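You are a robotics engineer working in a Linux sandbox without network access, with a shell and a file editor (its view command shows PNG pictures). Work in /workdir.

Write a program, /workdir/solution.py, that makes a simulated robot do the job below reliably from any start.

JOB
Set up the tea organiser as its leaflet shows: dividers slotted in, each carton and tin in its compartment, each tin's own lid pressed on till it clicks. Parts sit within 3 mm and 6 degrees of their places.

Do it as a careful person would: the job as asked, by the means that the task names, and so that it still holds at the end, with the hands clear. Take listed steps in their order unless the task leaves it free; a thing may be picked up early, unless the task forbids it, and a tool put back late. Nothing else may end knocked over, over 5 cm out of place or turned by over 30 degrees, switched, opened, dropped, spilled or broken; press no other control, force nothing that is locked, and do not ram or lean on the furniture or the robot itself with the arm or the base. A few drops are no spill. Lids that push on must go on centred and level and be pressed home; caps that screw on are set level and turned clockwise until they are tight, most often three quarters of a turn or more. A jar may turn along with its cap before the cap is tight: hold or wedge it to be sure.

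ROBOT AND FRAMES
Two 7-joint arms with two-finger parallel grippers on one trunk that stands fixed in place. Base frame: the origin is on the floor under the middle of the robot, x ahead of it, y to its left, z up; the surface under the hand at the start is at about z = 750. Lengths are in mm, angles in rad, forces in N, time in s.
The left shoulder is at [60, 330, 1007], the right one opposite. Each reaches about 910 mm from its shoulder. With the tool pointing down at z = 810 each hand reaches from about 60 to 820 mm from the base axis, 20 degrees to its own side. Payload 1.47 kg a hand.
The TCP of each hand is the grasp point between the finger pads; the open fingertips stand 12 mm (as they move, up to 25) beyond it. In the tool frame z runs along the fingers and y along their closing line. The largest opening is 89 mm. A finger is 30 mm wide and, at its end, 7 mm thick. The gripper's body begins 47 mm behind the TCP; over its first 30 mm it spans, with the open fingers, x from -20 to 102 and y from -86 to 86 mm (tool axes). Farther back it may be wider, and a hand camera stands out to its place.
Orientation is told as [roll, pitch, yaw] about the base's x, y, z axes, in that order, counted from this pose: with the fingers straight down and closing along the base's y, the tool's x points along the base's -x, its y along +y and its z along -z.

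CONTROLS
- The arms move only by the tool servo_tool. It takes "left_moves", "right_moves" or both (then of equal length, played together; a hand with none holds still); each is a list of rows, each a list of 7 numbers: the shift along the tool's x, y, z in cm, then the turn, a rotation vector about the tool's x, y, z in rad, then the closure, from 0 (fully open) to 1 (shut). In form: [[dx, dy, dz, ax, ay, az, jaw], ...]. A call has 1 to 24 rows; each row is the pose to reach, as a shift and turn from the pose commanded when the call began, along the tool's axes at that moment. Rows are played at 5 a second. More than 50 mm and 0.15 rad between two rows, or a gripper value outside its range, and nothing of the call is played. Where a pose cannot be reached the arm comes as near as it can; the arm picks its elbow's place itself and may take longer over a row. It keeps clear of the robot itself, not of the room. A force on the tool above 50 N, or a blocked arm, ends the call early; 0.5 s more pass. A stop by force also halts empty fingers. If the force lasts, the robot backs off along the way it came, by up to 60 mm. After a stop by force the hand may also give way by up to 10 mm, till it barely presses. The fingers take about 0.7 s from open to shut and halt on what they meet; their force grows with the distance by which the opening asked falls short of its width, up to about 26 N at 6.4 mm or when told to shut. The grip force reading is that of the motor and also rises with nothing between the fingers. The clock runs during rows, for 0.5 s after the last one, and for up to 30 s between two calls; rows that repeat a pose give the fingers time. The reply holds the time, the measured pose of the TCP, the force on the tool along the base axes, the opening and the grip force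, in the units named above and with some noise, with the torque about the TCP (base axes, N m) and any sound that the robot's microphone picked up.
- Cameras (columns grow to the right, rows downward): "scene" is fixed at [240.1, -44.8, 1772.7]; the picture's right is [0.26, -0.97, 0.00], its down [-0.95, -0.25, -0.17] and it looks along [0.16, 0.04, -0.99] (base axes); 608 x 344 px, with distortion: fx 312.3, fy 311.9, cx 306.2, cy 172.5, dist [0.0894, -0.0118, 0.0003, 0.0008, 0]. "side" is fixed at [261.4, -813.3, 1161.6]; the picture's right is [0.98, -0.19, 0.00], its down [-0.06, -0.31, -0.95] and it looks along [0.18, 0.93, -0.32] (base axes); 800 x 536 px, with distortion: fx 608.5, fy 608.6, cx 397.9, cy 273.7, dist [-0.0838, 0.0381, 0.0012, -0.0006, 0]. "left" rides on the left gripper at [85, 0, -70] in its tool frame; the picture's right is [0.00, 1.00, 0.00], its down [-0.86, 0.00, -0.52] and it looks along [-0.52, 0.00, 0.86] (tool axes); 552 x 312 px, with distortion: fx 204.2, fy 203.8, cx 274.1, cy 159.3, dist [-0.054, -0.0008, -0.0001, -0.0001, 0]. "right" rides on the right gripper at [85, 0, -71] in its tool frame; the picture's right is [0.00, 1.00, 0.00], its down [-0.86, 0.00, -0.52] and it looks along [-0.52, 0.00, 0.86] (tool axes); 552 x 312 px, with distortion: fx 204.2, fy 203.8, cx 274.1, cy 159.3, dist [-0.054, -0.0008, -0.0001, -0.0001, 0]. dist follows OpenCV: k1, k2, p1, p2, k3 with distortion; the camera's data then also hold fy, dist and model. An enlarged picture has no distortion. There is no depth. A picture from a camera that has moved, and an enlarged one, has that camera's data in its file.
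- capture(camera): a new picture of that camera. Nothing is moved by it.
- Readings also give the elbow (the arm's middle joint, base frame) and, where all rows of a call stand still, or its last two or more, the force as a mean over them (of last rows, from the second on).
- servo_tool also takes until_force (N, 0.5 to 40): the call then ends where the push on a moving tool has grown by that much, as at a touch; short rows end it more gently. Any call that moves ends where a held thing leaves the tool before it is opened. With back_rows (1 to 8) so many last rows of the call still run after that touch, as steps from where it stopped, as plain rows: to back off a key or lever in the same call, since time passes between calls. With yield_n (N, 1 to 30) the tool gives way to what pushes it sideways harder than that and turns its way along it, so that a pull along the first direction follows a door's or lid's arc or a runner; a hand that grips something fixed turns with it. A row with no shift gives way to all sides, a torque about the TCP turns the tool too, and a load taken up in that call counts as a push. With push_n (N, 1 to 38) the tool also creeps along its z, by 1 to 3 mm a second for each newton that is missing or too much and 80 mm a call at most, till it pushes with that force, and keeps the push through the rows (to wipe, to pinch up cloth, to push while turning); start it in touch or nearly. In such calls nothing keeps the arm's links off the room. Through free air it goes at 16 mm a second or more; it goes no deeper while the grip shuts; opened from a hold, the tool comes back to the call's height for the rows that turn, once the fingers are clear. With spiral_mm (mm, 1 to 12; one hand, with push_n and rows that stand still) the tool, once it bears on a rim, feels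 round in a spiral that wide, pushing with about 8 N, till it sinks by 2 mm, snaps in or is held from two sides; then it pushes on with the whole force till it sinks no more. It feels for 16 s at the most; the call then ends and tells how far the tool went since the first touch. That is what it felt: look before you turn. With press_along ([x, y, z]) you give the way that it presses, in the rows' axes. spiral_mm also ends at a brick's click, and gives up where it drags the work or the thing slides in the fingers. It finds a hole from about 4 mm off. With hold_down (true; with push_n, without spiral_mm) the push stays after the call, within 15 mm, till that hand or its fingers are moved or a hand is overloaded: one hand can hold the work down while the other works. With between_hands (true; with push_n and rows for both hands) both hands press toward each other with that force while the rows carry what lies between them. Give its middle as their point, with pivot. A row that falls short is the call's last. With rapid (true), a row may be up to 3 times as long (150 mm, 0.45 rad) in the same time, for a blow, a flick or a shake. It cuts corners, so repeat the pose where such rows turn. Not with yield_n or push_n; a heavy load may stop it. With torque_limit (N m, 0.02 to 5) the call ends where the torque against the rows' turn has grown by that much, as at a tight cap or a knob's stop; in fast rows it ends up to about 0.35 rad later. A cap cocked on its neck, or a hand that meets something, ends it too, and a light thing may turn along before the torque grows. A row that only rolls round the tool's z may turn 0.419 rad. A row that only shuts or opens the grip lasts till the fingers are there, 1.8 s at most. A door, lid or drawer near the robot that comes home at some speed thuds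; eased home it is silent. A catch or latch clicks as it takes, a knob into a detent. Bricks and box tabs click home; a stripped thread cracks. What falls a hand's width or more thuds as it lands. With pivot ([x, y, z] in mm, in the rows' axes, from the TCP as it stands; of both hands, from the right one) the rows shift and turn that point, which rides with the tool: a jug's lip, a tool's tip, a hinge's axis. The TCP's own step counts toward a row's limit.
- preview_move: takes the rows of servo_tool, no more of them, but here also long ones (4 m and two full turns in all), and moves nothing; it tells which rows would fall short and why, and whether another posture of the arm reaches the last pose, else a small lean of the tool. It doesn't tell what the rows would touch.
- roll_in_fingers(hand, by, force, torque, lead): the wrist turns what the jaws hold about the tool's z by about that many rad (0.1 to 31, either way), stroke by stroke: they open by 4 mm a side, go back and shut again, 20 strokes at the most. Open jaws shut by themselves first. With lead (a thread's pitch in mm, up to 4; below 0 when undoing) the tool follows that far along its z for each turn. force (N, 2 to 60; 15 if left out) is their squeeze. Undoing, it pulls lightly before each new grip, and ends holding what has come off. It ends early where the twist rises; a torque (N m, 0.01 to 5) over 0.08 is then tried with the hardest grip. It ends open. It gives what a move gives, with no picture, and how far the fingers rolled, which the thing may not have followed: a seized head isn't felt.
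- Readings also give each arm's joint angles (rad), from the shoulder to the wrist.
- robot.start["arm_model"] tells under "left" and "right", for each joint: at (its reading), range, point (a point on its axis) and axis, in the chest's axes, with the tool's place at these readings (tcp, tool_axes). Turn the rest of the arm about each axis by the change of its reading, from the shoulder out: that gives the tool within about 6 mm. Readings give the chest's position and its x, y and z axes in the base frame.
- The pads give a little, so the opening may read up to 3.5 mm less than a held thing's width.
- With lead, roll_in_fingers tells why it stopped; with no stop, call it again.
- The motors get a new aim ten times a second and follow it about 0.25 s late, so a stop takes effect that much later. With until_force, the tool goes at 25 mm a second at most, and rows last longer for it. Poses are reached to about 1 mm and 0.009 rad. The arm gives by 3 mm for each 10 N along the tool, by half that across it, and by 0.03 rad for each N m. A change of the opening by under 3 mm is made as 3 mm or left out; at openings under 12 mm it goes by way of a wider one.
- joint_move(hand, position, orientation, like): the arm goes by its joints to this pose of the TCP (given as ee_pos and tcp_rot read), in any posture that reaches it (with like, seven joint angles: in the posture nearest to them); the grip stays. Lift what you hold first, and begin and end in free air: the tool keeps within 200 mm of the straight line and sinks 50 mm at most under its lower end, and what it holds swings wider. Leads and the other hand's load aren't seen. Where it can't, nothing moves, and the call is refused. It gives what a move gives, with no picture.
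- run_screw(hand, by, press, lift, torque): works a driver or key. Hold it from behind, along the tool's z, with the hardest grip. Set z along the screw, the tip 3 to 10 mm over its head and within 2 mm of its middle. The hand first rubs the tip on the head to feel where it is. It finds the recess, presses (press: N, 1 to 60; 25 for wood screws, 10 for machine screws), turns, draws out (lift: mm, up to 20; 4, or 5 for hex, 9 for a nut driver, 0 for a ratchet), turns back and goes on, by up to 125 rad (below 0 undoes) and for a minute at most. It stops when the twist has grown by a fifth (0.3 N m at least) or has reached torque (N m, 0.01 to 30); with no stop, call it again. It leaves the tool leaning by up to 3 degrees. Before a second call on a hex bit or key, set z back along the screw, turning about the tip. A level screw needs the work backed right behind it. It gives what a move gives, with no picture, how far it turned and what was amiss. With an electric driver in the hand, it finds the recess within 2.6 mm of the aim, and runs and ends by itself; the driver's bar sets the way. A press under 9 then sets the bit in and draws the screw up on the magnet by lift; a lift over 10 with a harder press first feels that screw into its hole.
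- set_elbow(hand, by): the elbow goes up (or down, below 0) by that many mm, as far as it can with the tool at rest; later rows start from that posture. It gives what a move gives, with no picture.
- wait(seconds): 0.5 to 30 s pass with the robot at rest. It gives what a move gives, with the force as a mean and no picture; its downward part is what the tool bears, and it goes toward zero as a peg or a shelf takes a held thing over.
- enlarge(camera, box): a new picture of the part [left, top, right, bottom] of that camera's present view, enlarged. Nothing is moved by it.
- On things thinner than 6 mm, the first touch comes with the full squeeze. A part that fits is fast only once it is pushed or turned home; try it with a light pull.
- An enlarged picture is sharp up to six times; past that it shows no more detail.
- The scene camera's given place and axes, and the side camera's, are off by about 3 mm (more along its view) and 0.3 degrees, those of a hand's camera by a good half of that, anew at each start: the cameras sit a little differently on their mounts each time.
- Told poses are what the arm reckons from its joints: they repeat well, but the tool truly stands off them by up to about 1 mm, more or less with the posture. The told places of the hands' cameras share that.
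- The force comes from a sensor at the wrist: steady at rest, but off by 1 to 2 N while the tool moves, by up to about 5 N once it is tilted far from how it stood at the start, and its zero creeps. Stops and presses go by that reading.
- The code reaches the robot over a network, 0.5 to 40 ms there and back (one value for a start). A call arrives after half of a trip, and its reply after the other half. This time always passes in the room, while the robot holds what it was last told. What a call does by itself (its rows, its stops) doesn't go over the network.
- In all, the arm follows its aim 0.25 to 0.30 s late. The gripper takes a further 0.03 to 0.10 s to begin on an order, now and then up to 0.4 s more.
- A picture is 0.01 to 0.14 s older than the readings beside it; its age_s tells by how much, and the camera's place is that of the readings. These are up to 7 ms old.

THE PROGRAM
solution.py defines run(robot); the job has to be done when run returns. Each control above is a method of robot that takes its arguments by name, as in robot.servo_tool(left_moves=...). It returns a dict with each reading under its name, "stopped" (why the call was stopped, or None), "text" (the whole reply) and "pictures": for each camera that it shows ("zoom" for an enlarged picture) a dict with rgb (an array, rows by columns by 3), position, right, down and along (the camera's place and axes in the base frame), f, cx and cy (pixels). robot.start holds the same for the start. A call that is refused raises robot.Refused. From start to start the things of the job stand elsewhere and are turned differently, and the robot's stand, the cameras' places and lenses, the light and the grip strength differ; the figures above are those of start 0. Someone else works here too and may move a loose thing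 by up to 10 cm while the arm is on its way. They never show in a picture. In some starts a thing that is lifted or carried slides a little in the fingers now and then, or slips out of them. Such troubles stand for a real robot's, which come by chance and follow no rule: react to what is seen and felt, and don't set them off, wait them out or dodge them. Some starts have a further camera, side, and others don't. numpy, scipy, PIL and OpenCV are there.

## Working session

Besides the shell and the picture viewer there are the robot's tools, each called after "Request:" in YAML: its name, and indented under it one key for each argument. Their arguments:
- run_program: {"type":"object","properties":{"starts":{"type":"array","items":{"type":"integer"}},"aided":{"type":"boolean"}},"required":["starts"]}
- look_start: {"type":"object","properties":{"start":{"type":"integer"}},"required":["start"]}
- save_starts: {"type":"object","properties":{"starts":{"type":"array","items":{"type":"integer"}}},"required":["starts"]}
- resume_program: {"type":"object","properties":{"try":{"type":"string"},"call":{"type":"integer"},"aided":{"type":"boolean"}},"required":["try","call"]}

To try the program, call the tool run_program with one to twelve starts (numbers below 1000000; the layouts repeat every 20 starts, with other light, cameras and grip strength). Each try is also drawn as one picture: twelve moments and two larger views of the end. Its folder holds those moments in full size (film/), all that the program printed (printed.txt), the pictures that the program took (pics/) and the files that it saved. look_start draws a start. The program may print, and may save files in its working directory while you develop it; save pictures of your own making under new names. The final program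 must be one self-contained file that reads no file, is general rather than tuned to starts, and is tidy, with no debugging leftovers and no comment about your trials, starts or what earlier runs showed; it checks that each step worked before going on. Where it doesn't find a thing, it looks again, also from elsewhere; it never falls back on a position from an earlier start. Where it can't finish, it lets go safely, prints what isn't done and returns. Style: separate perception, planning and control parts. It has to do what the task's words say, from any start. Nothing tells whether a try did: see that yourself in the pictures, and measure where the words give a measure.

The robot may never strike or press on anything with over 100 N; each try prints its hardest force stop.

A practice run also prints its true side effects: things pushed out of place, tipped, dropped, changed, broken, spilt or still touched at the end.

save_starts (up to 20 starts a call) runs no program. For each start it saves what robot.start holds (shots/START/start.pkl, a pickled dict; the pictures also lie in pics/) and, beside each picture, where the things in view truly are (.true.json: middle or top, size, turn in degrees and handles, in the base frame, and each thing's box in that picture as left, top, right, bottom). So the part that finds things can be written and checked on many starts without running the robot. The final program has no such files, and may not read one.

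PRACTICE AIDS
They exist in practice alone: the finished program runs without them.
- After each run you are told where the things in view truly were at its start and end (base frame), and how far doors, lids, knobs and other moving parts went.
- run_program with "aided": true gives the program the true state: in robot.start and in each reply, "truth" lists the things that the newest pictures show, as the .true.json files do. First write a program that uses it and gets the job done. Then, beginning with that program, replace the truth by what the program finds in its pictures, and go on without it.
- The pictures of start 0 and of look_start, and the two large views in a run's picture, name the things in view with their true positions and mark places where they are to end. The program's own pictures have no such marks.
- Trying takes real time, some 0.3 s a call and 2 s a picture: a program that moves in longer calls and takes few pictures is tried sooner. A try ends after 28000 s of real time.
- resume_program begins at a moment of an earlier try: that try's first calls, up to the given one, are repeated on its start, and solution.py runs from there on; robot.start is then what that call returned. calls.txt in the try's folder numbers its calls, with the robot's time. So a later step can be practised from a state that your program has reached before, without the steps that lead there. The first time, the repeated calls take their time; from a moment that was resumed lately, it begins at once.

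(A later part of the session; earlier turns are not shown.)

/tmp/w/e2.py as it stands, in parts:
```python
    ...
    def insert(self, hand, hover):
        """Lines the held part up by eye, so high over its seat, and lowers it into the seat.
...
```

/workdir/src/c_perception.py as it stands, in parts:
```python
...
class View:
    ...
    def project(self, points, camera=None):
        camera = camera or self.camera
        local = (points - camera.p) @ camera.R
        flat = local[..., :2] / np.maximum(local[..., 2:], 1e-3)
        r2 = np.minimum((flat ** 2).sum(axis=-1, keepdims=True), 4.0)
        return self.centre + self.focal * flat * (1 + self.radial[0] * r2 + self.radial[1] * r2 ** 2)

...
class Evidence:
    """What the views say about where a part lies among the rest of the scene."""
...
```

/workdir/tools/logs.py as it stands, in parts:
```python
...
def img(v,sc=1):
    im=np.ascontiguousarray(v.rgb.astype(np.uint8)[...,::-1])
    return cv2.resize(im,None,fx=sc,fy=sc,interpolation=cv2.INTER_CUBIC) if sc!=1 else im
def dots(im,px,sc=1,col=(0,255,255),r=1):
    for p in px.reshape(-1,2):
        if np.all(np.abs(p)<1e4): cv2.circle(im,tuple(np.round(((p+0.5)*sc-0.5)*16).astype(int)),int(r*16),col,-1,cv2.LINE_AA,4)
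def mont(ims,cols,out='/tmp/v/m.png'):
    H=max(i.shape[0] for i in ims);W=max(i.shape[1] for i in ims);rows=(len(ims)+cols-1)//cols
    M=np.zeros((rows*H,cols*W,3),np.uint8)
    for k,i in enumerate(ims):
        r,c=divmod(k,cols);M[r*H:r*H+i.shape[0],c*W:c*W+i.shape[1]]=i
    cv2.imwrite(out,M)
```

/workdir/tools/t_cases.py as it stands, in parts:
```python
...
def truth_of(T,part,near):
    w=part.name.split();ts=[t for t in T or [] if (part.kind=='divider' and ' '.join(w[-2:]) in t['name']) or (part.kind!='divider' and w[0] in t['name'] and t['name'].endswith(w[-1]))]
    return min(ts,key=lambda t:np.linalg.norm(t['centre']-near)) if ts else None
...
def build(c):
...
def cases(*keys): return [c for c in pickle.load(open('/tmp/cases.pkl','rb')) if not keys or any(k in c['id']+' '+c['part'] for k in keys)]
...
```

```bash
cd /workdir && cat > tools/cmp_cases.py <<'E'
import sys,re
def rd(f):
    d={}
    for l in open(f):
        m=re.match(r'(XX|  ) (\S+:\d+) (.*)',l)
        if m: d[m[2]]=(m[1]!='XX',m[3])
    return d
a,b=rd(sys.argv[1]),rd(sys.argv[2])
print('ok',sum(a[k][0] for k in b if k in a),'->',sum(b[k][0] for k in b if k in a),'of',sum(k in a for k in b))
for k in b:
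    if k in a and (a[k][0]!=b[k][0] or ('NONE' in a[k][1])!=('NONE' in b[k][1])): print('+' if b[k][0] else '-',k,'|',a[k][1][:95].split('divider')[-1],'=>',b[k][1].split('divider')[-1][:100])
print('still NONE:',[k for k in b if not b[k][0] and 'NONE' in b[k][1]])
E
python3 tools/cmp_cases.py /tmp/div_base.txt /tmp/div_new.txt
```

```text
ok 101 -> 123 of 145
+ 033_start42:168 |  NONE inside=True =>  err [0.4 0.2 0. ] tilt 0/0 top -177 yaw 90 8s SUP 0.98 n 403 MER 0.08 nv 3
+ 033_start42:209 |  err [ 0.8 -1.   5. ] tilt 87/90 top -7 yaw 83 7s SUP 0.76 n 179 MER 0.26 nv =>  err [0.3 0.1 0.7] tilt 90/90 top 172 yaw 83 8s SUP 0.93 n 28 MER 0.17 nv 3
+ 033_start42:224 |  err [0.1 0.4 2.5] tilt 90/90 top -7 yaw 83 7s SUP 0.94 n 162 MER 0.25 nv 3 =>  err [0.1 0.5 0.5] tilt 90/90 top -7 yaw 83 9s SUP 0.93 n 43 MER 0.06 nv 3
+ 033_start42:277 |  err [-32.3 430.8  44. ] tilt 122/90 top -175 yaw 83 16s SUP 0.52 n 370 MER  =>  err [ 0.2 -0.5  0.5] tilt 90/90 top 173 yaw 83 22s SUP 0.91 n 258 MER -0.14 nv 7
+ 033_start42:291 |  err [ 0.3 -0.   2.6] tilt 96/90 top 173 yaw 83 7s SUP 0.95 n 88 MER 0.32 nv =>  err [0.  0.2 2.4] tilt 86/90 top -7 yaw 83 9s SUP 0.95 n 87 MER 0.35 nv 3
+ 052_start87:78 |  NONE inside=True =>  err [-0.9 -0.6  0.2] tilt 12/11 top -80 yaw -97 9s SUP 0.76 n 545 MER 0.42 nv 3
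+ 052_start87:89 |  err [-58.3 424.4  44.5] tilt 129/11 top 151 yaw -97 18s SUP 0.39 n 439 MER 0.29 nv =>  err [ 0.3 -0.1 -0.1] tilt 11/11 top -98 yaw -97 18s SUP 0.77 n 1183 MER 0.50 nv 7
+ 052_start87:96 |  err [ 1.6 -1.1  4.7] tilt 15/11 top -140 yaw -97 9s SUP 0.67 n 538 MER 0.26 nv 3 =>  err [ 0.1 -0.1 -0.8] tilt 11/11 top -99 yaw -97 8s SUP 0.93 n 528 MER 0.47 nv 3
+ 052_start88:105 |  err [ 0.1  0.4 -1.3] tilt 71/62 top -178 yaw -87 7s SUP 0.84 n 348 MER 1.24 nv 3 =>  err [ 0.9 -0.4  0.3] tilt 64/62 top -178 yaw -87 7s SUP 0.90 n 475 MER 1.22 nv 3
+ 052_start88:140 |  err [-0.5 -0.6 -0.9] tilt 69/62 top -177 yaw -87 8s SUP 0.83 n 359 MER 1.20 nv 3 =>  err [0.1 0.  0.8] tilt 62/62 top -177 yaw -87 7s SUP 0.88 n 488 MER 1.17 nv 3
- 052_start88:147 |  err [ 0.5 -0.4 -0.1] tilt 65/62 top -178 yaw -87 9s SUP 0.85 n 475 MER 1.22 nv 3 =>  err [1.6 0.5 3.2] tilt 90/62 top -178 yaw -87 6s SUP 0.77 n 338 MER 1.25 nv 3
- 052_start88:154 |  err [0.5 0.1 0.1] tilt 65/62 top -177 yaw -87 8s SUP 0.85 n 492 MER 1.17 nv 3 =>  err [ 1.7 -0.1  3. ] tilt 74/62 top -178 yaw -87 10s SUP 0.79 n 418 MER 1.19 nv 3
+ 052_start89:79 |  NONE inside=True =>  err [-0.4 -0.8 -0.3] tilt 11/11 top -89 yaw -88 9s SUP 0.94 n 526 MER 0.49 nv 3
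+ 052_start89:97 |  err [ 0.9 -0.5  3. ] tilt 11/11 top -121 yaw -88 9s SUP 0.69 n 543 MER 0.21 nv 3 =>  err [-0.2  0.5  0. ] tilt 11/11 top -90 yaw -88 8s SUP 0.92 n 542 MER 0.49 nv 3
+ 052_start89:270 |  err [-1.1 -0.5  1.5] tilt 90/78 top -171 yaw -82 7s SUP 0.83 n 288 MER 1.30  =>  err [-0.9 -0.6  0.6] tilt 77/78 top -171 yaw -82 7s SUP 0.90 n 330 MER 1.25 nv 3
+ 052_start89:277 |  err [-1.4 -0.5 -1.2] tilt 90/78 top -172 yaw -82 6s SUP 0.87 n 275 MER 1.30  =>  err [-0.8 -0.6  1.1] tilt 77/78 top -171 yaw -82 6s SUP 0.93 n 311 MER 1.23 nv 3
+ 052_start90:79 |  NONE inside=True =>  err [ 0.5 -1.3 -0.4] tilt 12/11 top -90 yaw -92 8s SUP 0.90 n 539 MER 0.43 nv 3
+ 052_start90:90 |  NONE inside=True =>  err [ 0.5 -1.4 -0.7] tilt 12/11 top -91 yaw -92 20s SUP 0.88 n 1231 MER 0.43 nv 7
+ 052_start90:97 |  err [ 1.2 -1.9  2.3] tilt 14/11 top -112 yaw -92 8s SUP 0.71 n 533 MER 0.21 nv 3 =>  err [ 0.4 -1.6 -0.2] tilt 11/11 top -90 yaw -92 8s SUP 0.95 n 535 MER 0.46 nv 3
+ 052_start91:78 |  err [-0.5 25.   6.2] tilt 13/12 top -88 yaw -88 8s SUP 0.81 n 508 MER 0.17 nv 3 =>  err [0.2 1.6 1. ] tilt 12/12 top -88 yaw -88 8s SUP 0.95 n 542 MER 0.49 nv 3
+ 103_start149:66 |  NONE inside=True =>  err [-0.1  0.5 -0.5] tilt 0/0 top -92 yaw -90 8s SUP 0.99 n 282 MER 0.27 nv 3
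+ 103_start149:78 |  NONE inside=True =>  err [ 0.5 -1.3 -1.2] tilt 0/0 top -132 yaw -90 11s SUP 0.91 n 381 MER 0.40 nv 4
+ 103_start149:88 |  NONE inside=True =>  err [ 0.   1.4 -0.8] tilt 0/0 top -90 yaw -90 8s SUP 0.99 n 288 MER 0.31 nv 3
+ 103_start149:97 |  NONE inside=True =>  err [ 0.1 -0.1 -0.9] tilt 0/0 top 90 yaw -90 7s SUP 0.99 n 282 MER 0.23 nv 3
+ 103_start149:109 |  NONE inside=True =>  err [ 0.4  0.1 -1.4] tilt 0/0 top -134 yaw -90 10s SUP 0.94 n 376 MER 0.37 nv 4
+ 103_start149:117 |  NONE inside=True =>  err [ 0.1  0.6 -0.7] tilt 0/0 top -91 yaw -90 8s SUP 0.99 n 288 MER 0.26 nv 3
still NONE: ['033_start42:266', '052_start89:90', '066_start131:159', '066_start131:170']
```

```bash
cd /workdir && cat > /tmp/tc.py <<'E'
import sys;sys.path.insert(0,'/workdir/tools')
from t_cases import *
ims=[]
for c in cases(*sys.argv[1:]):
    S,p,V=build(c);e=Evidence(p,V,c['area'],S);t=truth_of(c['truth'],p,p.pose.p);print(c['id'],p.name,p.pose.p,t,c['area'].round())
    for v,vote in list(zip(V,e.votes))[:3]:
        im=img(v);dots(im,v.project(np.array([t['centre']])),r=3);ims+=[im,cv2.cvtColor((127+127*vote[...,0]).clip(0,255).astype(np.uint8),cv2.COLOR_GRAY2BGR)]
mont(ims,2,'/tmp/m.png')
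E
python3 /tmp/tc.py 066_start131:159; grep -c . /tmp/div_new.txt; grep "^XX" /tmp/div_new.txt | cut -c1-130; head -12 tools/t_survey2.py tools/t_whole.py
```

```text
066_start131:159 right short divider [368.628  61.425 810.33 ] {'name': 'short divider', 'centre': [368.0, 66.0, 772.0], 'size': [131.0, 5.0, 36.0], 'yaw': -92.0, 'tilt': 0, 'foot_top_z': [754.0, 790.0]} [[239. -68.]
 [499. 192.]]
146
XX 033_start42:231 right short divider err [ 0.2 -0.   2.9] tilt 90/90 top -7 yaw 83 9s SUP 0.96 n 184 MER 0.30 nv 3
XX 033_start42:238 right short divider err [0.3 0.3 2. ] tilt 94/90 top 173 yaw 83 9s SUP 1.00 n 77 MER 0.21 nv 3
XX 033_start42:266 right short divider NONE inside=True
XX 033_start42:284 right short divider err [ 0.3 -0.4  3. ] tilt 90/90 top 173 yaw 83 8s SUP 0.88 n 180 MER 0.25 nv 3
XX 052_start88:91 long divider err [0.3 0.3 0.2] tilt 68/62 top -177 yaw -87 7s SUP 0.82 n 393 MER 1.20 nv 3
XX 052_start88:112 long divider err [1.3 0.3 1.7] tilt 72/62 top -177 yaw -87 7s SUP 0.79 n 428 MER 1.20 nv 3
XX 052_start88:119 long divider err [ 0.7 -0.2 -1.9] tilt 74/62 top -178 yaw -87 7s SUP 0.82 n 354 MER 1.22 nv 3
XX 052_start88:126 long divider err [1.9 1.  2.8] tilt 90/62 top -178 yaw -87 6s SUP 0.75 n 337 MER 1.23 nv 3
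XX 052_start88:133 long divider err [0.4 0.2 0.5] tilt 67/62 top -177 yaw -87 7s SUP 0.82 n 410 MER 1.20 nv 3
XX 052_start88:147 long divider err [1.6 0.5 3.2] tilt 90/62 top -178 yaw -87 6s SUP 0.77 n 338 MER 1.25 nv 3
XX 052_start88:154 long divider err [ 1.7 -0.1  3. ] tilt 74/62 top -178 yaw -87 10s SUP 0.79 n 418 MER 1.19 nv 3
XX 052_start89:90 long divider NONE inside=True
XX 052_start89:235 left short divider err [-1.3 -0.3 -0.7] tilt 90/78 top -172 yaw -82 7s SUP 0.91 n 274 MER 1.24 nv 3
XX 052_start89:249 left short divider err [-1.9 -0.2  1.3] tilt 90/78 top -172 yaw -82 6s SUP 0.84 n 256 MER 1.27 nv 3
XX 052_start89:284 left short divider err [-0.7 -0.9 -0.9] tilt 90/78 top -171 yaw -82 6s SUP 0.86 n 307 MER 1.27 nv 3
XX 052_start89:291 left short divider err [-2.1  0.3 -0.3] tilt 90/78 top -172 yaw -82 6s SUP 0.84 n 231 MER 1.28 nv 3
XX 053_start88:60 long divider err [-0.9 -0.8 -1.1] tilt 70/62 top -177 yaw -87 8s SUP 0.86 n 368 MER 1.13 nv 3
XX 054_start88:60 long divider err [1.4 0.5 4.6] tilt 90/62 top -177 yaw -87 6s SUP 0.70 n 363 MER 1.13 nv 3
XX 056_start88:60 long divider err [1.3 0.3 4.5] tilt 90/62 top -177 yaw -87 6s SUP 0.69 n 366 MER 1.12 nv 3
XX 057_start89:60 left short divider err [-0.2 -0.3  0.8] tilt 90/78 top -172 yaw -82 6s SUP 0.83 n 278 MER 1.07 nv 3
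XX 066_start131:159 right short divider NONE inside=True
XX 066_start131:170 right short divider NONE inside=True
==> tools/t_survey2.py <==
import sys,glob,time;sys.path.insert(0,'/workdir/tools')
from logs import *
from t_survey import err,draw
ims=[]
for d in sys.argv[1:]:
    try: V,T=load(d+'/log.pkl')
    except Exception: continue
    vs=[v for v in V if v.table_tone is not None and v.call<14]
    S=Scene();S.find_table(vs);S.find(S.organiser,vs);t0=time.time();out=[]
    for p in sorted(S.of_kind('stand', 'lid', 'tin', 'carton'), key=lambda part: part.colour == 'white'):
        ok=S.find(p,vs);e=err(p,T)
        out.append('%s'%(ok if e is None else abs(e[:2]).max()))

==> tools/t_whole.py <==
import sys;sys.path.insert(0,'/workdir/tools')
from t_white import *
def coll():
    out=[]
    for f in sorted(glob.glob('/workdir/runs/*/cases.pkl')):
        cs=pickle.load(open(f,'rb'))
        cs=[c for c in cs or [] if len(c['calls'])>3 and c['truth'] and c['part'] not in('organiser','stand')]
        if not cs: continue
        L,_=pickle.load(open(f.replace('cases','log'),'rb'))
        n=Counter()
        for c in cs:
            n[c['part']]+=1
```

View /tmp/m.png

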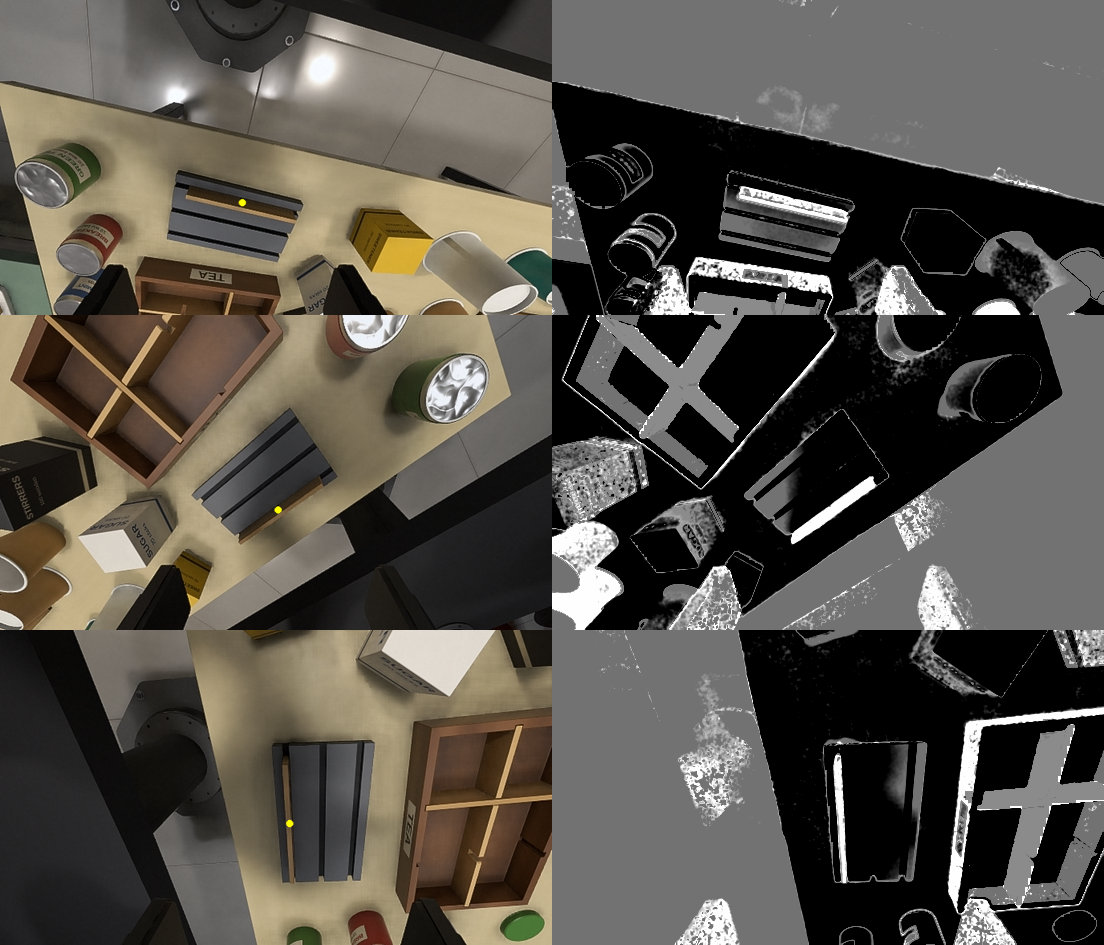

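```bash
cd /workdir && ls && ls src tools && wc -l src/*.py && ls runs | tail -5
```

```text
pics
runs
shots
solution.py
src
start0
tools
src:
a_geometry.py
b_models.py
c_perception.py
d_planning.py
e_control.py
f_job.py

tools:
build.py
cmp_cases.py
data.py
divs.py
ed.py
explib.py
fk.py
grade.py
joints.py
logs.py
mont.py
probe_truth.py
rs.sh
slips.py
snap.sh
t_any.py
t_cases.py
t_drag.py
t_drag2.py
t_dragview.py
t_find.py
t_find2.py
t_find3.py
t_held.py
t_held_collect.py
t_label_collect.py
t_moved.py
t_plan.py
t_plan2.py
t_plan3.py
t_route.py
t_search.py
t_side.py
t_sink.py
t_survey.py
t_survey2.py
t_tones.py
t_white.py
t_whole.py
tr.sh
x_adjust.py
x_adjust2.py
x_collect.py
x_debug.py
x_drop.py
x_hem.py
x_label.py
x_liddrop.py
x_motion.py
x_press.py
x_press2.py
x_press3.py
x_press4.py
x_probe.py
x_restore.py
x_restore2.py
x_short.py
x_snap.py
   166 src/a_geometry.py
   256 src/b_models.py
   869 src/c_perception.py
   387 src/d_planning.py
   263 src/e_control.py
   530 src/f_job.py
  2471 total
101_start150
101_start151
101_start152
102_start149
103_start149
```

```bash
cd /workdir && diff -ru /tmp/src_v20 src | head -150
```

```text
diff -ru /tmp/src_v20/c_perception.py src/c_perception.py
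--- /tmp/src_v20/c_perception.py	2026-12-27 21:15:22.888017450 +0000
+++ src/c_perception.py	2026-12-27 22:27:35.307567670 +0000
@@ -25,6 +25,8 @@
     neutral = ramp(abs(red + 0.04), 0.13, 0.09) * ramp(abs(blue - 0.15), 0.23, 0.17)
     dark, lit = ramp(light - 2.2 * blue, -0.95, -1.15), ramp(light, -0.9, -0.7)
     warmth = red + 0.5 * blue                              # the same for a wood in light and in shade
+    glow = 0.04 * ramp(blue, -0.1, -0.25)                  # what pine gains in the shade of walnut walls
+    ruddy = ramp(warmth - glow, 0.097, 0.123)
     rules = {
         'red': lambda: ramp(red, 0.3, 0.42) * ramp(blue, -0.3, -0.2),
         'green': lambda: ramp(red, -0.15, -0.25) * ramp(blue, -0.02, -0.12),
@@ -33,8 +35,8 @@
         'white': lambda: neutral * (1 - dark) * ramp(blue, 0.06, 0.11),
         'black': lambda: neutral * dark,
         'metal': lambda: neutral * ramp(blue, 0.06, 0.11),
-        'walnut': lambda: ramp(abs(warmth - 0.2), 0.115, 0.085) * ramp(abs(blue + 0.12), 0.38, 0.3),
-        'pine': lambda: ramp(abs(warmth - 0.072), 0.055, 0.032) * ramp(abs(blue + 0.14), 0.28, 0.2),
+        'walnut': lambda: ruddy * ramp(warmth, 0.315, 0.285) * ramp(abs(blue + 0.12), 0.38, 0.3),
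+        'pine': lambda: (1 - ruddy) * ramp(warmth, 0.017, 0.04) * ramp(abs(blue + 0.28), 0.42, 0.34),
         'table': lambda: ramp(np.hypot(red, blue * 0.7), 0.11, 0.07) * ramp(blue, 0.095, 0.06) * lit,
         'mat': lambda: ramp(np.hypot(red + 0.3, blue - 0.1), 0.14, 0.09) * lit,
     }
@@ -657,20 +659,22 @@
 
 
 def search_any_way(part, views, area, scene, guesses):
-    """The best fit of a part in the area, however it lies, or None.  Lying flat is taken as likelier."""
+    """The best fit of a part in the area, however it lies, or None.  Lying flat is taken as likelier.
+    A divider on edge shows little of its colour, so at a guess its whole outline is proof enough."""
     shape, evidence, solids = part.shape, Evidence(part, views, area, scene), scene.solids(part)
     spans = [np.arange(-reach, reach + 1, 2.0) for reach in (22 if shape.kind == 'divider' else 6, 6, 6)]
     offsets = grid(*spans).reshape(-1, 3)
     if part.kind != 'divider' and (standing := search(part, views, area, solids, scene.table)):
         guesses = [*guesses, standing.pose]
     options = []
-    for pose in [*guesses, *likely_poses(shape, evidence, 5)]:
-        pose = right_way_up(shape, pose, evidence, solids)
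+    for guess in [*guesses, *likely_poses(shape, evidence, 5)]:
+        pose = right_way_up(shape, guess, evidence, solids)
         pose = refine(shape, pose, views, solids, ANY_WAY, (5.0, 3.5, 2.5, 2.5)).pose
         for start, freedom, odds in ((pose, ANY_WAY, 1.0), (laid_flat(shape, pose, evidence), FLAT, 1.1)):
             start = best_of(shape, [start], offsets @ start.R.T, views, solids, 2.0)
             fit = refine(shape, right_way_up(shape, start, evidence, solids), views, solids, freedom)
-            options.append((odds * fit.support * evidence.merit_of(fit.pose), fit))
+            outlined = part.kind == 'divider' and guess in guesses and fit.support > 0.85 and fit.count > 200
+            options.append((odds * fit.support * max(evidence.merit_of(fit.pose), 0.3 * outlined), fit))
     merit, fit = max(options, key=lambda option: option[0])
     gap = (fit.pose @ shape.points)[:, 2].min() - TABLE
     fit.pose = fit.pose.shifted(-UP * gap * (-6.0 < gap < 2.0))
```

```bash
cd /workdir && cat tools/t_survey2.py && ls runs/*/log.pkl | tail -30 && grep -n "walnut" src/*.py
```

```text
import sys,glob,time;sys.path.insert(0,'/workdir/tools')
from logs import *
from t_survey import err,draw
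ims=[]
for d in sys.argv[1:]:
    try: V,T=load(d+'/log.pkl')
    except Exception: continue
    vs=[v for v in V if v.table_tone is not None and v.call<14]
    S=Scene();S.find_table(vs);S.find(S.organiser,vs);t0=time.time();out=[]
    for p in sorted(S.of_kind('stand', 'lid', 'tin', 'carton'), key=lambda part: part.colour == 'white'):
        ok=S.find(p,vs);e=err(p,T)
        out.append('%s'%(ok if e is None else abs(e[:2]).max()))
    print(d[-7:],*out,'%.1f'%((time.time()-t0)))
    S.find_dividers(vs);S.map_clutter(vs);im=draw(S,T)
    G=grid(np.arange(160,860,4.),np.arange(-440,440,4.),[750.]).reshape(-1,3);G=G[abs(S.table.distance(G))<2]
    for q in G: cv2.circle(im,(int(440-q[1]),int(860-q[0])),1,(0,150,0),-1)
    ims.append(cv2.resize(im,None,fx=.55,fy=.55,interpolation=cv2.INTER_AREA))
mont(ims,4)
runs/052_start88/log.pkl
runs/052_start89/log.pkl
runs/052_start90/log.pkl
runs/052_start91/log.pkl
runs/052_start92/log.pkl
runs/053_start88/log.pkl
runs/054_start88/log.pkl
runs/056_start88/log.pkl
runs/057_start89/log.pkl
runs/063_start120/log.pkl
runs/063_start121/log.pkl
runs/063_start93/log.pkl
runs/063_start94/log.pkl
runs/066_start131/log.pkl
runs/076_start131/log.pkl
runs/076_start81/log.pkl
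runs/076_start82/log.pkl
runs/078_start137/log.pkl
runs/080_start100/log.pkl
runs/080_start136/log.pkl
runs/080_start137/log.pkl
runs/081_start137/log.pkl
runs/081_start35/log.pkl
runs/081_start58/log.pkl
runs/081_start82/log.pkl
runs/085_start136/log.pkl
runs/085_start137/log.pkl
runs/085_start58/log.pkl
runs/102_start149/log.pkl
runs/103_start149/log.pkl
src/c_perception.py:28:    glow = 0.04 * ramp(blue, -0.1, -0.25)                  # what pine gains in the shade of walnut walls
src/c_perception.py:38:        'walnut': lambda: ruddy * ramp(warmth, 0.315, 0.285) * ramp(abs(blue + 0.12), 0.38, 0.3),
src/c_perception.py:737:        self.organiser = Part('organiser', organiser_shape(), 'walnut')
```

```bash
cd /workdir && cat src/a_geometry.py src/b_models.py
```

```text
"""Sets up the tea organiser as its leaflet shows.

Order of work: long divider, short dividers, cartons, tins, lids.  Lengths are in mm, angles in
rad, forces in N.  The file has these parts: geometry, models, perception, planning, control, job.
"""
from collections import Counter
from contextlib import suppress
from dataclasses import dataclass
from functools import cached_property
from itertools import islice, product

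import cv2
import numpy as np
from scipy import ndimage
from scipy.spatial import ConvexHull
from scipy.spatial.transform import Rotation
from scipy.stats import siegelslopes

# ======================================================================================
# Geometry
# ======================================================================================

UP = np.array([0.0, 0.0, 1.0])


def turn(rotvec):
    return Rotation.from_rotvec(rotvec).as_matrix()


def wrap(angle, period=2 * np.pi):
    return (angle + period / 2) % period - period / 2


class Pose:
    """A rigid frame: origin p and axes R (as columns)."""

    def __init__(self, p=(0, 0, 0), R=np.eye(3)):
        self.p, self.R = np.array(p, float), np.array(R, float)

    @staticmethod
    def level(x, y, z, yaw=0.0):
        return Pose((x, y, z), turn(UP * yaw))

    def __matmul__(self, other):
        if isinstance(other, Pose):
            return Pose(self.p + self.R @ other.p, self.R @ other.R)
        return np.asarray(other, float) @ self.R.T + self.p

    def inverse(self):
        return Pose(-self.R.T @ self.p, self.R.T)

    def shifted(self, by):
        return Pose(self.p + by, self.R)

    def at_height(self, z):
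        return Pose((*self.p[:2], z), self.R)

    def backed(self, distance):
        """Drawn back against its own z."""
        return self.shifted(-distance * self.R[:, 2])

    def levelled(self, z):
        return Pose.level(*self.p[:2], z, self.yaw)

    def nudged(self, twist):
        """Shifted and turned along its own axes."""
        return self @ Pose(twist[:3], turn(twist[3:]))

    def twist_to(self, other):
        step = self.inverse() @ other
        return np.r_[step.p, Rotation.from_matrix(step.R).as_rotvec()]

    @property
    def yaw(self):
        return np.arctan2(-self.R[0, 1], self.R[1, 1])

    @property
    def tilt(self):
        return np.arccos(min(1.0, abs(self.R[2, 2])))


class Solid:
    """A convex body, the meet of the half spaces normal . x < offset."""

    def __init__(self, normals, offsets):
        self.normals, self.offsets = np.array(normals, float), np.array(offsets, float)

    @staticmethod
    def box(low, high):
        return Solid(np.vstack([np.eye(3), -np.eye(3)]), np.r_[high, np.negative(low)])

    @staticmethod
    def cylinder(radius, bottom, top):
        return Solid(np.vstack([circle(1, 0, 32), UP, -UP]), np.r_[[radius] * 32, top, -bottom])

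    def placed(self, pose, margin=0.0):
        normals = self.normals @ pose.R.T
        return Solid(normals, self.offsets + normals @ pose.p + margin)

    def distance(self, points):
        return (points @ self.normals.T - self.offsets).max(axis=-1)

    def entry(self, eye, points):
        """Where the sight lines from the eye (0) to the points (1) enter the body; inf if they do not."""
        start = self.normals @ eye - self.offsets
        rate = points @ self.normals.T - self.offsets - start
        crossing = -start / np.where(rate == 0, 1e-9, rate)
        enter = np.where(rate < 0, crossing, 0).max(axis=-1)
        leave = np.where(rate >= 0, crossing, 1).min(axis=-1)
        return np.where(enter < leave, enter, np.inf)


def first_hit(solids, eye, points):
    """Where the sight lines from the eye (0) to the points (1) meet the first solid; 1 if none."""
    nearest = np.ones(points.shape[:-1])
    for solid in solids:
        nearest = np.minimum(nearest, solid.entry(eye, points))
    return nearest


def unit(vectors):
    return vectors / (np.linalg.norm(vectors, axis=-1, keepdims=True) + 1e-9)


def axes_from(first, second):
    """Right-angled axes: one along the first vector, the next toward the second."""
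    third = unit(np.cross(first, second))
    return np.column_stack([unit(first), np.cross(third, unit(first)), third])


def circle(radius, z, count):
    angles = np.arange(count) * 2 * np.pi / count
    return np.c_[radius * np.cos(angles), radius * np.sin(angles), np.full(count, z)]


def line_edge(a, b, spacing=5.0):
    """Samples of a straight edge, as rows of point and tangent, keeping off its two ends."""
    a, b = np.array(a, float), np.array(b, float)
    length = np.linalg.norm(b - a)
    count = max(1, int(length / spacing))
    points = a + np.outer((np.arange(count) + 0.5) / count, b - a)
    return np.c_[points, np.tile((b - a) / length, (count, 1))]


def loop_edge(corners, spacing=5.0):
    pairs = zip(corners, np.roll(corners, -1, axis=0))
    return np.vstack([line_edge(a, b, spacing) for a, b in pairs])


def rectangle(half_x, half_y, z):
    return np.array([(half_x, half_y, z), (-half_x, half_y, z),
                     (-half_x, -half_y, z), (half_x, -half_y, z)], float)


def circle_edge(radius, z, count=48):
    return np.c_[circle(radius, z, count), np.cross(UP, circle(1, 0, count))]


def box_edges(half_x, half_y, height, spacing=5.0):
    foot, top = rectangle(half_x, half_y, 0), rectangle(half_x, half_y, height)
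    uprights = [line_edge(a, b, spacing) for a, b in zip(foot, top)]
    return np.vstack([loop_edge(foot, spacing), loop_edge(top, spacing), *uprights])


def grid(*axes):
    return np.stack(np.meshgrid(*axes, indexing='ij'), axis=-1)
from a_geometry import *
# ======================================================================================
# Models: the kit, the leaflet's plan and the hand
# ======================================================================================

TABLE = 750.0
FLOOR, RIM = 6.0, 42.0        # heights of the organiser's floor and rim
PITCH = 65.0                  # from one compartment to the next
STAND_FLOOR, STAND_PITCH = 4.0, 35.0
DIVIDER_TOP = 4.82            # how wide a divider's top looks, between its rounded edges
NOTCH = 7.0                   # how wide a divider's notch looks
LID_SEAT = 59.0               # height of a lid's lower edge on its tin
LEAFLET_SLOPE = 2.0           # the leaflet's board leans back at least so far: rise over run
LABEL_SPAN = 1.16             # a tin's label reaches so far to either side of the tin's front


@dataclass(eq=False)
class Shape:
    """A part's form.  Its origin is the middle of its underside, z is up, -y is its front."""
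    kind: str
    size: tuple
    solids: list
    edges: np.ndarray
    symmetry: float           # the least turn that leaves the form as it was; 0 if it is round
    barrel: tuple = None      # radius, bottom and top of a tin's round wall
    marks: np.ndarray = None  # rows of two points and a normal: unlike spots that tell up from down
    top_run: float = None     # of a divider: from one end to where its top breaks off past the middle

    @property
    def middle(self):
        return UP * self.size[2] / 2

    def outline(self, eye):
        """The edges that a picture taken from the eye (in the part's frame) can show."""
        if self.barrel is None:
            return self.edges
        radius, bottom, top = self.barrel
        spread = np.arccos(radius / max(np.hypot(*eye[:2]), radius))
        sides = []
        for angle in np.arctan2(eye[1], eye[0]) + np.array([-spread, spread]):
            x, y = radius * np.cos(angle), radius * np.sin(angle)
            sides.append(line_edge((x, y, bottom), (x, y, top), 3.0))
        return np.vstack([self.edges, *sides])

    @cached_property
    def points(self):
        """Points all over the part: on its edges, its tops and its outer walls."""
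        spans = (np.linspace(-size / 2, size / 2, int(size / 5) + 2) for size in self.size[:2])
        spots, hull = grid(*spans, [0.0]).reshape(-1, 3), self.skin(6.0)[0]
        points = [self.edges[:, :3]]
        for solid in self.solids:
            top = spots + UP * solid.offsets[solid.normals[:, 2].argmax()]
            points += [top[solid.distance(top) < 0.1], hull[solid.distance(hull) < 1.5]]
        return np.vstack(points)

    def skin(self, spacing):
        """Points all over the part's hull, and their normals scaled by the area that each stands for."""
        size = np.array(self.size)
        counts = np.maximum(np.round(size / spacing), 1)
        points, normals = [], []
        for axis, side in product(range(3), (-1, 1)):
            spans = [(np.arange(count) + 0.5) / count - 0.5 for count in counts]
            spans[axis] = [side / 2]
            face = grid(*spans).reshape(-1, 3) * size
            points.append(face)
            area = size.prod() / size[axis] / len(face)
            normals.append(np.tile(side * area * np.eye(3)[axis], (len(face), 1)))
        points, normals = np.vstack(points), np.vstack(normals)
        if not self.symmetry:
            outward = unit(points[:, :2])
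            points[:, :2] = outward * abs(points[:, :2]).max(axis=1, keepdims=True)
            normals[:, :2] = outward * abs(normals[:, :2]).max(axis=1, keepdims=True)
        return points + self.middle, normals

    def corners(self, margin=0.0):
        length, width, height = self.size
        return np.vstack([rectangle(length / 2 + margin, width / 2 + margin, z) for z in (0, height)])


def marks_around(first, second, normal, count):
    """Marks given for the part's front, repeated at count places around it."""
    rows = np.stack(np.broadcast_arrays(first, second, normal), axis=-2).reshape(-1, 3, 3)
    return np.vstack([rows @ turn(UP * 2 * np.pi * k / count).T for k in range(count)])


def organiser_shape():
    outer, inner, half_groove, depth = np.array([103, 70.5]), np.array([95, 62.5]), 3.1, 3.7
    solids = [Solid.box((*-outer, 0), (*outer, FLOOR))]
    edges = [box_edges(*outer, RIM)]
    for quarter in range(4):
        wall = Pose.level(0, 0, 0, quarter * np.pi / 2)
        face, half = np.roll(inner, quarter)
        solids.append(Solid.box((face, -half - 8, 0), (face + 8, half + 8, RIM)).placed(wall))
        grooves = [-PITCH / 2, PITCH / 2] if quarter % 2 else [0.0]
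        stops = [-half, *(g + side * half_groove for g in grooves for side in (-1, 1)), half]
        lines = [((face, a, RIM), (face, b, RIM)) for a, b in zip(stops[::2], stops[1::2])]
        for y in stops[1:-1]:
            lines += [((face, y, RIM), (face + depth, y, RIM)), ((face, y, 18), (face, y, RIM))]
        edges += [line_edge(wall @ a, wall @ b) for a, b in lines]
    return Shape('organiser', (*2 * outer, RIM), solids, np.vstack(edges), np.pi)


def block_shape(kind, length, width, height):
    solid = Solid.box((-length / 2, -width / 2, 0), (length / 2, width / 2, height))
    edges = box_edges(length / 2, width / 2, height, 4.0)
    return Shape(kind, (length, width, height), [solid], edges, np.pi / (2 if length == width else 1))


def stand_shape():
    shape = block_shape('stand', 160.0, 96.0, 15.0)
    stops = [-48.0, *(k * STAND_PITCH + side * 3.3 for k in (-1, 0, 1) for side in (-1, 1)), 48.0]
    shape.solids = [Solid.box((-80, -48, 0), (80, 48, STAND_FLOOR)),
                    *(Solid.box((-80, a, 0), (80, b, 15)) for a, b in zip(stops[::2], stops[1::2]))]
    return shape


def carton_shape(height):
    """The lettering near a carton's top tells its top from its bottom."""
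    shape = block_shape('carton', 52.0, 52.0, height)
    letters = grid(np.arange(-20, 19, 1.5), [-26], np.array([0.81, 0.83, 0.85]) * height)
    shape.marks = marks_around(letters, letters + (1.8, 0, 0), (0, -1, 0), 4)
    return shape


def squeezed(shape, direction, width):
    """A carton as it is between fingers that close along the direction."""
    size = list(shape.size)
    size[int(np.argmax(np.abs(direction)))] = width
    return block_shape(shape.kind, *size)


def divider_shape(length, notches, notch_heights, top_run):
    shape = block_shape('divider', length, 5.0, 36.0)
    shape.top_run = top_run
    ends = [line_edge((x, -1.8, 36), (x, 1.8, 36), 0.7) for x in (-length / 2, length / 2)]
    shape.edges = np.vstack([shape.edges, *ends])
    gaps = grid(notches, [-2.5], notch_heights)
    shape.marks = marks_around(gaps, gaps + (8, 0, 0), (0, -1, 0), 2)
    return shape


def tin_shape():
    solids = [Solid.cylinder(26.0, 0, 58.5), Solid.cylinder(24.8, 58.5, 65.0)]
    rings = ((26.0, 0), (26.0, 58.5), (24.85, 64.9), (23.9, 66.0), (22.3, 66.0))
    edges = np.vstack([circle_edge(*ring) for ring in rings])
    return Shape('tin', (52.0, 52.0, 66.0), solids, edges, 0.0, (26.0, 0, 58.5))


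def lid_shape():
    edges = np.vstack([circle_edge(*ring) for ring in ((27.0, 0.3), (26.25, 9.4), (24.9, 11.2))])
    hollow = marks_around((0, -24.5, 3), (0, -15, 9.5), (0, 0.5, -0.85), 24)
    return Shape('lid', (55.0, 55.0, 11.0), [Solid.cylinder(26.2, 0, 9.6)], edges, 0.0, None, hollow)


def closed_tin_shape():
    tin, lid, seat = tin_shape(), lid_shape(), Pose(UP * LID_SEAT)
    solids = [tin.solids[0], lid.solids[0].placed(seat)]
    edges = np.vstack([circle_edge(26.0, 0), lid.edges + np.r_[seat.p, 0, 0, 0]])
    return Shape('closed tin', (55.0, 55.0, 70.0), solids, edges, 0.0, tin.barrel)


@dataclass(eq=False)
class Part:
    name: str
    shape: Shape
    colour: str
    home: 'Part' = None       # the part that the leaflet puts it in or on
    place: Pose = None        # where, in that part's frame
    holder: 'Part' = None     # the part that it now sits in or on, if any
    pose: Pose = None         # where it was last seen, in the base frame; None while it is held
    doubted: bool = False     # whether it has to be looked for
    label_read: bool = False  # of a tin: whether its pose tells where its label faces
    hemmed_in: bool = False   # whether its neighbours leave no room to set it straight

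    @property
    def kind(self):
        return self.shape.kind

    @property
    def label_unknown(self):
        return self.shape.barrel is not None and not self.label_read

    @property
    def upright(self):
        return self.pose.R[2, 2] > np.cos(0.07)

    def at_home(self, shift, angle):
        """Whether it is upright and within the shift and the angle of its place."""
        twist = (self.home.pose @ self.place).twist_to(self.pose)
        turned = wrap(twist[5], self.shape.symmetry) if self.shape.symmetry else twist[5] * self.label_read
        return self.upright and np.linalg.norm(twist[:3]) < shift and abs(turned) < angle

    @property
    def done(self):
        if self.kind == 'lid':
            return self.home.kind == 'closed tin'
        limits = (2.7, 0.09) if self.hemmed_in else (2.0, 0.07)
        return not (self.doubted or self.label_unknown) and self.holder is self.home and self.at_home(*limits)

    def solids(self, margin=0.0):
        return [solid.placed(self.pose, margin) for solid in self.shape.solids]


def leaflet_steps(organiser):
    """The leaflet's steps, each a list of parts.  The tins' row is the one by the name plate."""
    def cell(column, row, yaw=0.0):
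        return Pose.level(column * PITCH, row * PITCH / 2, FLOOR, yaw)

    long_shape = divider_shape(196.0, [-PITCH / 2, PITCH / 2], [24, 27, 30, 33], (196 + PITCH - NOTCH) / 2)
    short_shape = divider_shape(131.0, [0], [3, 6, 9, 12], 131.0)
    long = [Part('long divider', long_shape, 'pine', organiser, cell(0, 0))]
    short = [Part(f'{name} short divider', short_shape, 'pine', organiser, cell(column, 0, np.pi / 2))
             for name, column in (('left', -0.5), ('right', 0.5))]
    fillings = ('sweetener', 'yellow', 68.0, 1), ('sugar', 'white', 88.0, -1), ('stirrer', 'black', 112.0, 0)
    cartons = [Part(f'{name} carton', carton_shape(height), colour, organiser, cell(column, 1))
               for name, colour, height, column in fillings]
    tins = [Part(f'{colour} tin', tin_shape(), colour, organiser, cell(column, -1))
            for colour, column in (('green', 0), ('red', -1), ('blue', 1))]
    lids = [Part(f'{tin.colour} lid', lid_shape(), tin.colour, tin, Pose(UP * LID_SEAT)) for tin in tins]
    return [long, short, cartons, tins, lids]


FULL_OPENING = 89.0
POINTING_DOWN = np.diag([-1.0, 1.0, -1.0])


def tool_pose(x, y, z, yaw):
    """The tool pointing down.  At yaw 0 its camera is on the robot's side."""
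    return Pose((x, y, z), turn(UP * yaw) @ POINTING_DOWN)


def fingertip(opening):
    """How far the fingertips stand beyond the TCP: the fingers swing on 55 mm links."""
    return np.sqrt(55.0 ** 2 - (opening / 2 - 9.0) ** 2) - 29.5


def hand_boxes(opening, camera=True, fingers=True):
    """The hand's bulk as boxes (low and high corner) in the tool frame."""
    pad, tip = opening / 2, fingertip(opening)
    boxes = [((-21, -52, -83), (28, 52, -47)), ((-56, -52, -200), (38, 52, -82))]
    if camera:
        boxes += [((73, -16, -100), (111, 16, -65)), ((38, -8, -135), (75, 8, -85))]
    finger = [((-15.7, pad, tip - 40), (15.7, pad + 7, tip)),
              ((-8, pad, tip - 40), (8, pad + 13.5, tip - 9.5)),
              ((-14, pad - 4, -50), (14, pad + 17.5, tip - 39))]
    finger += [((-8, 0, -82), (8, pad + 25.5 + 8 * k, tip - 44 - 7.5 * k)) for k in range(4)]
    for (x0, y0, z0), (x1, y1, z1) in finger * fingers:
        boxes += [((x0, y0, z0), (x1, y1, z1)), ((x0, -y1, z0), (x1, -y0, z1))]
    return np.array(boxes, float)


def hand_points(opening):
    """Points all through the hand, in the tool frame."""
    blocks = [grid(*(np.linspace(low, high, int((high - low) / 9) + 2) for low, high in box.T))
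              for box in hand_boxes(opening)]
    return np.vstack([block.reshape(-1, 3) for block in blocks])
```

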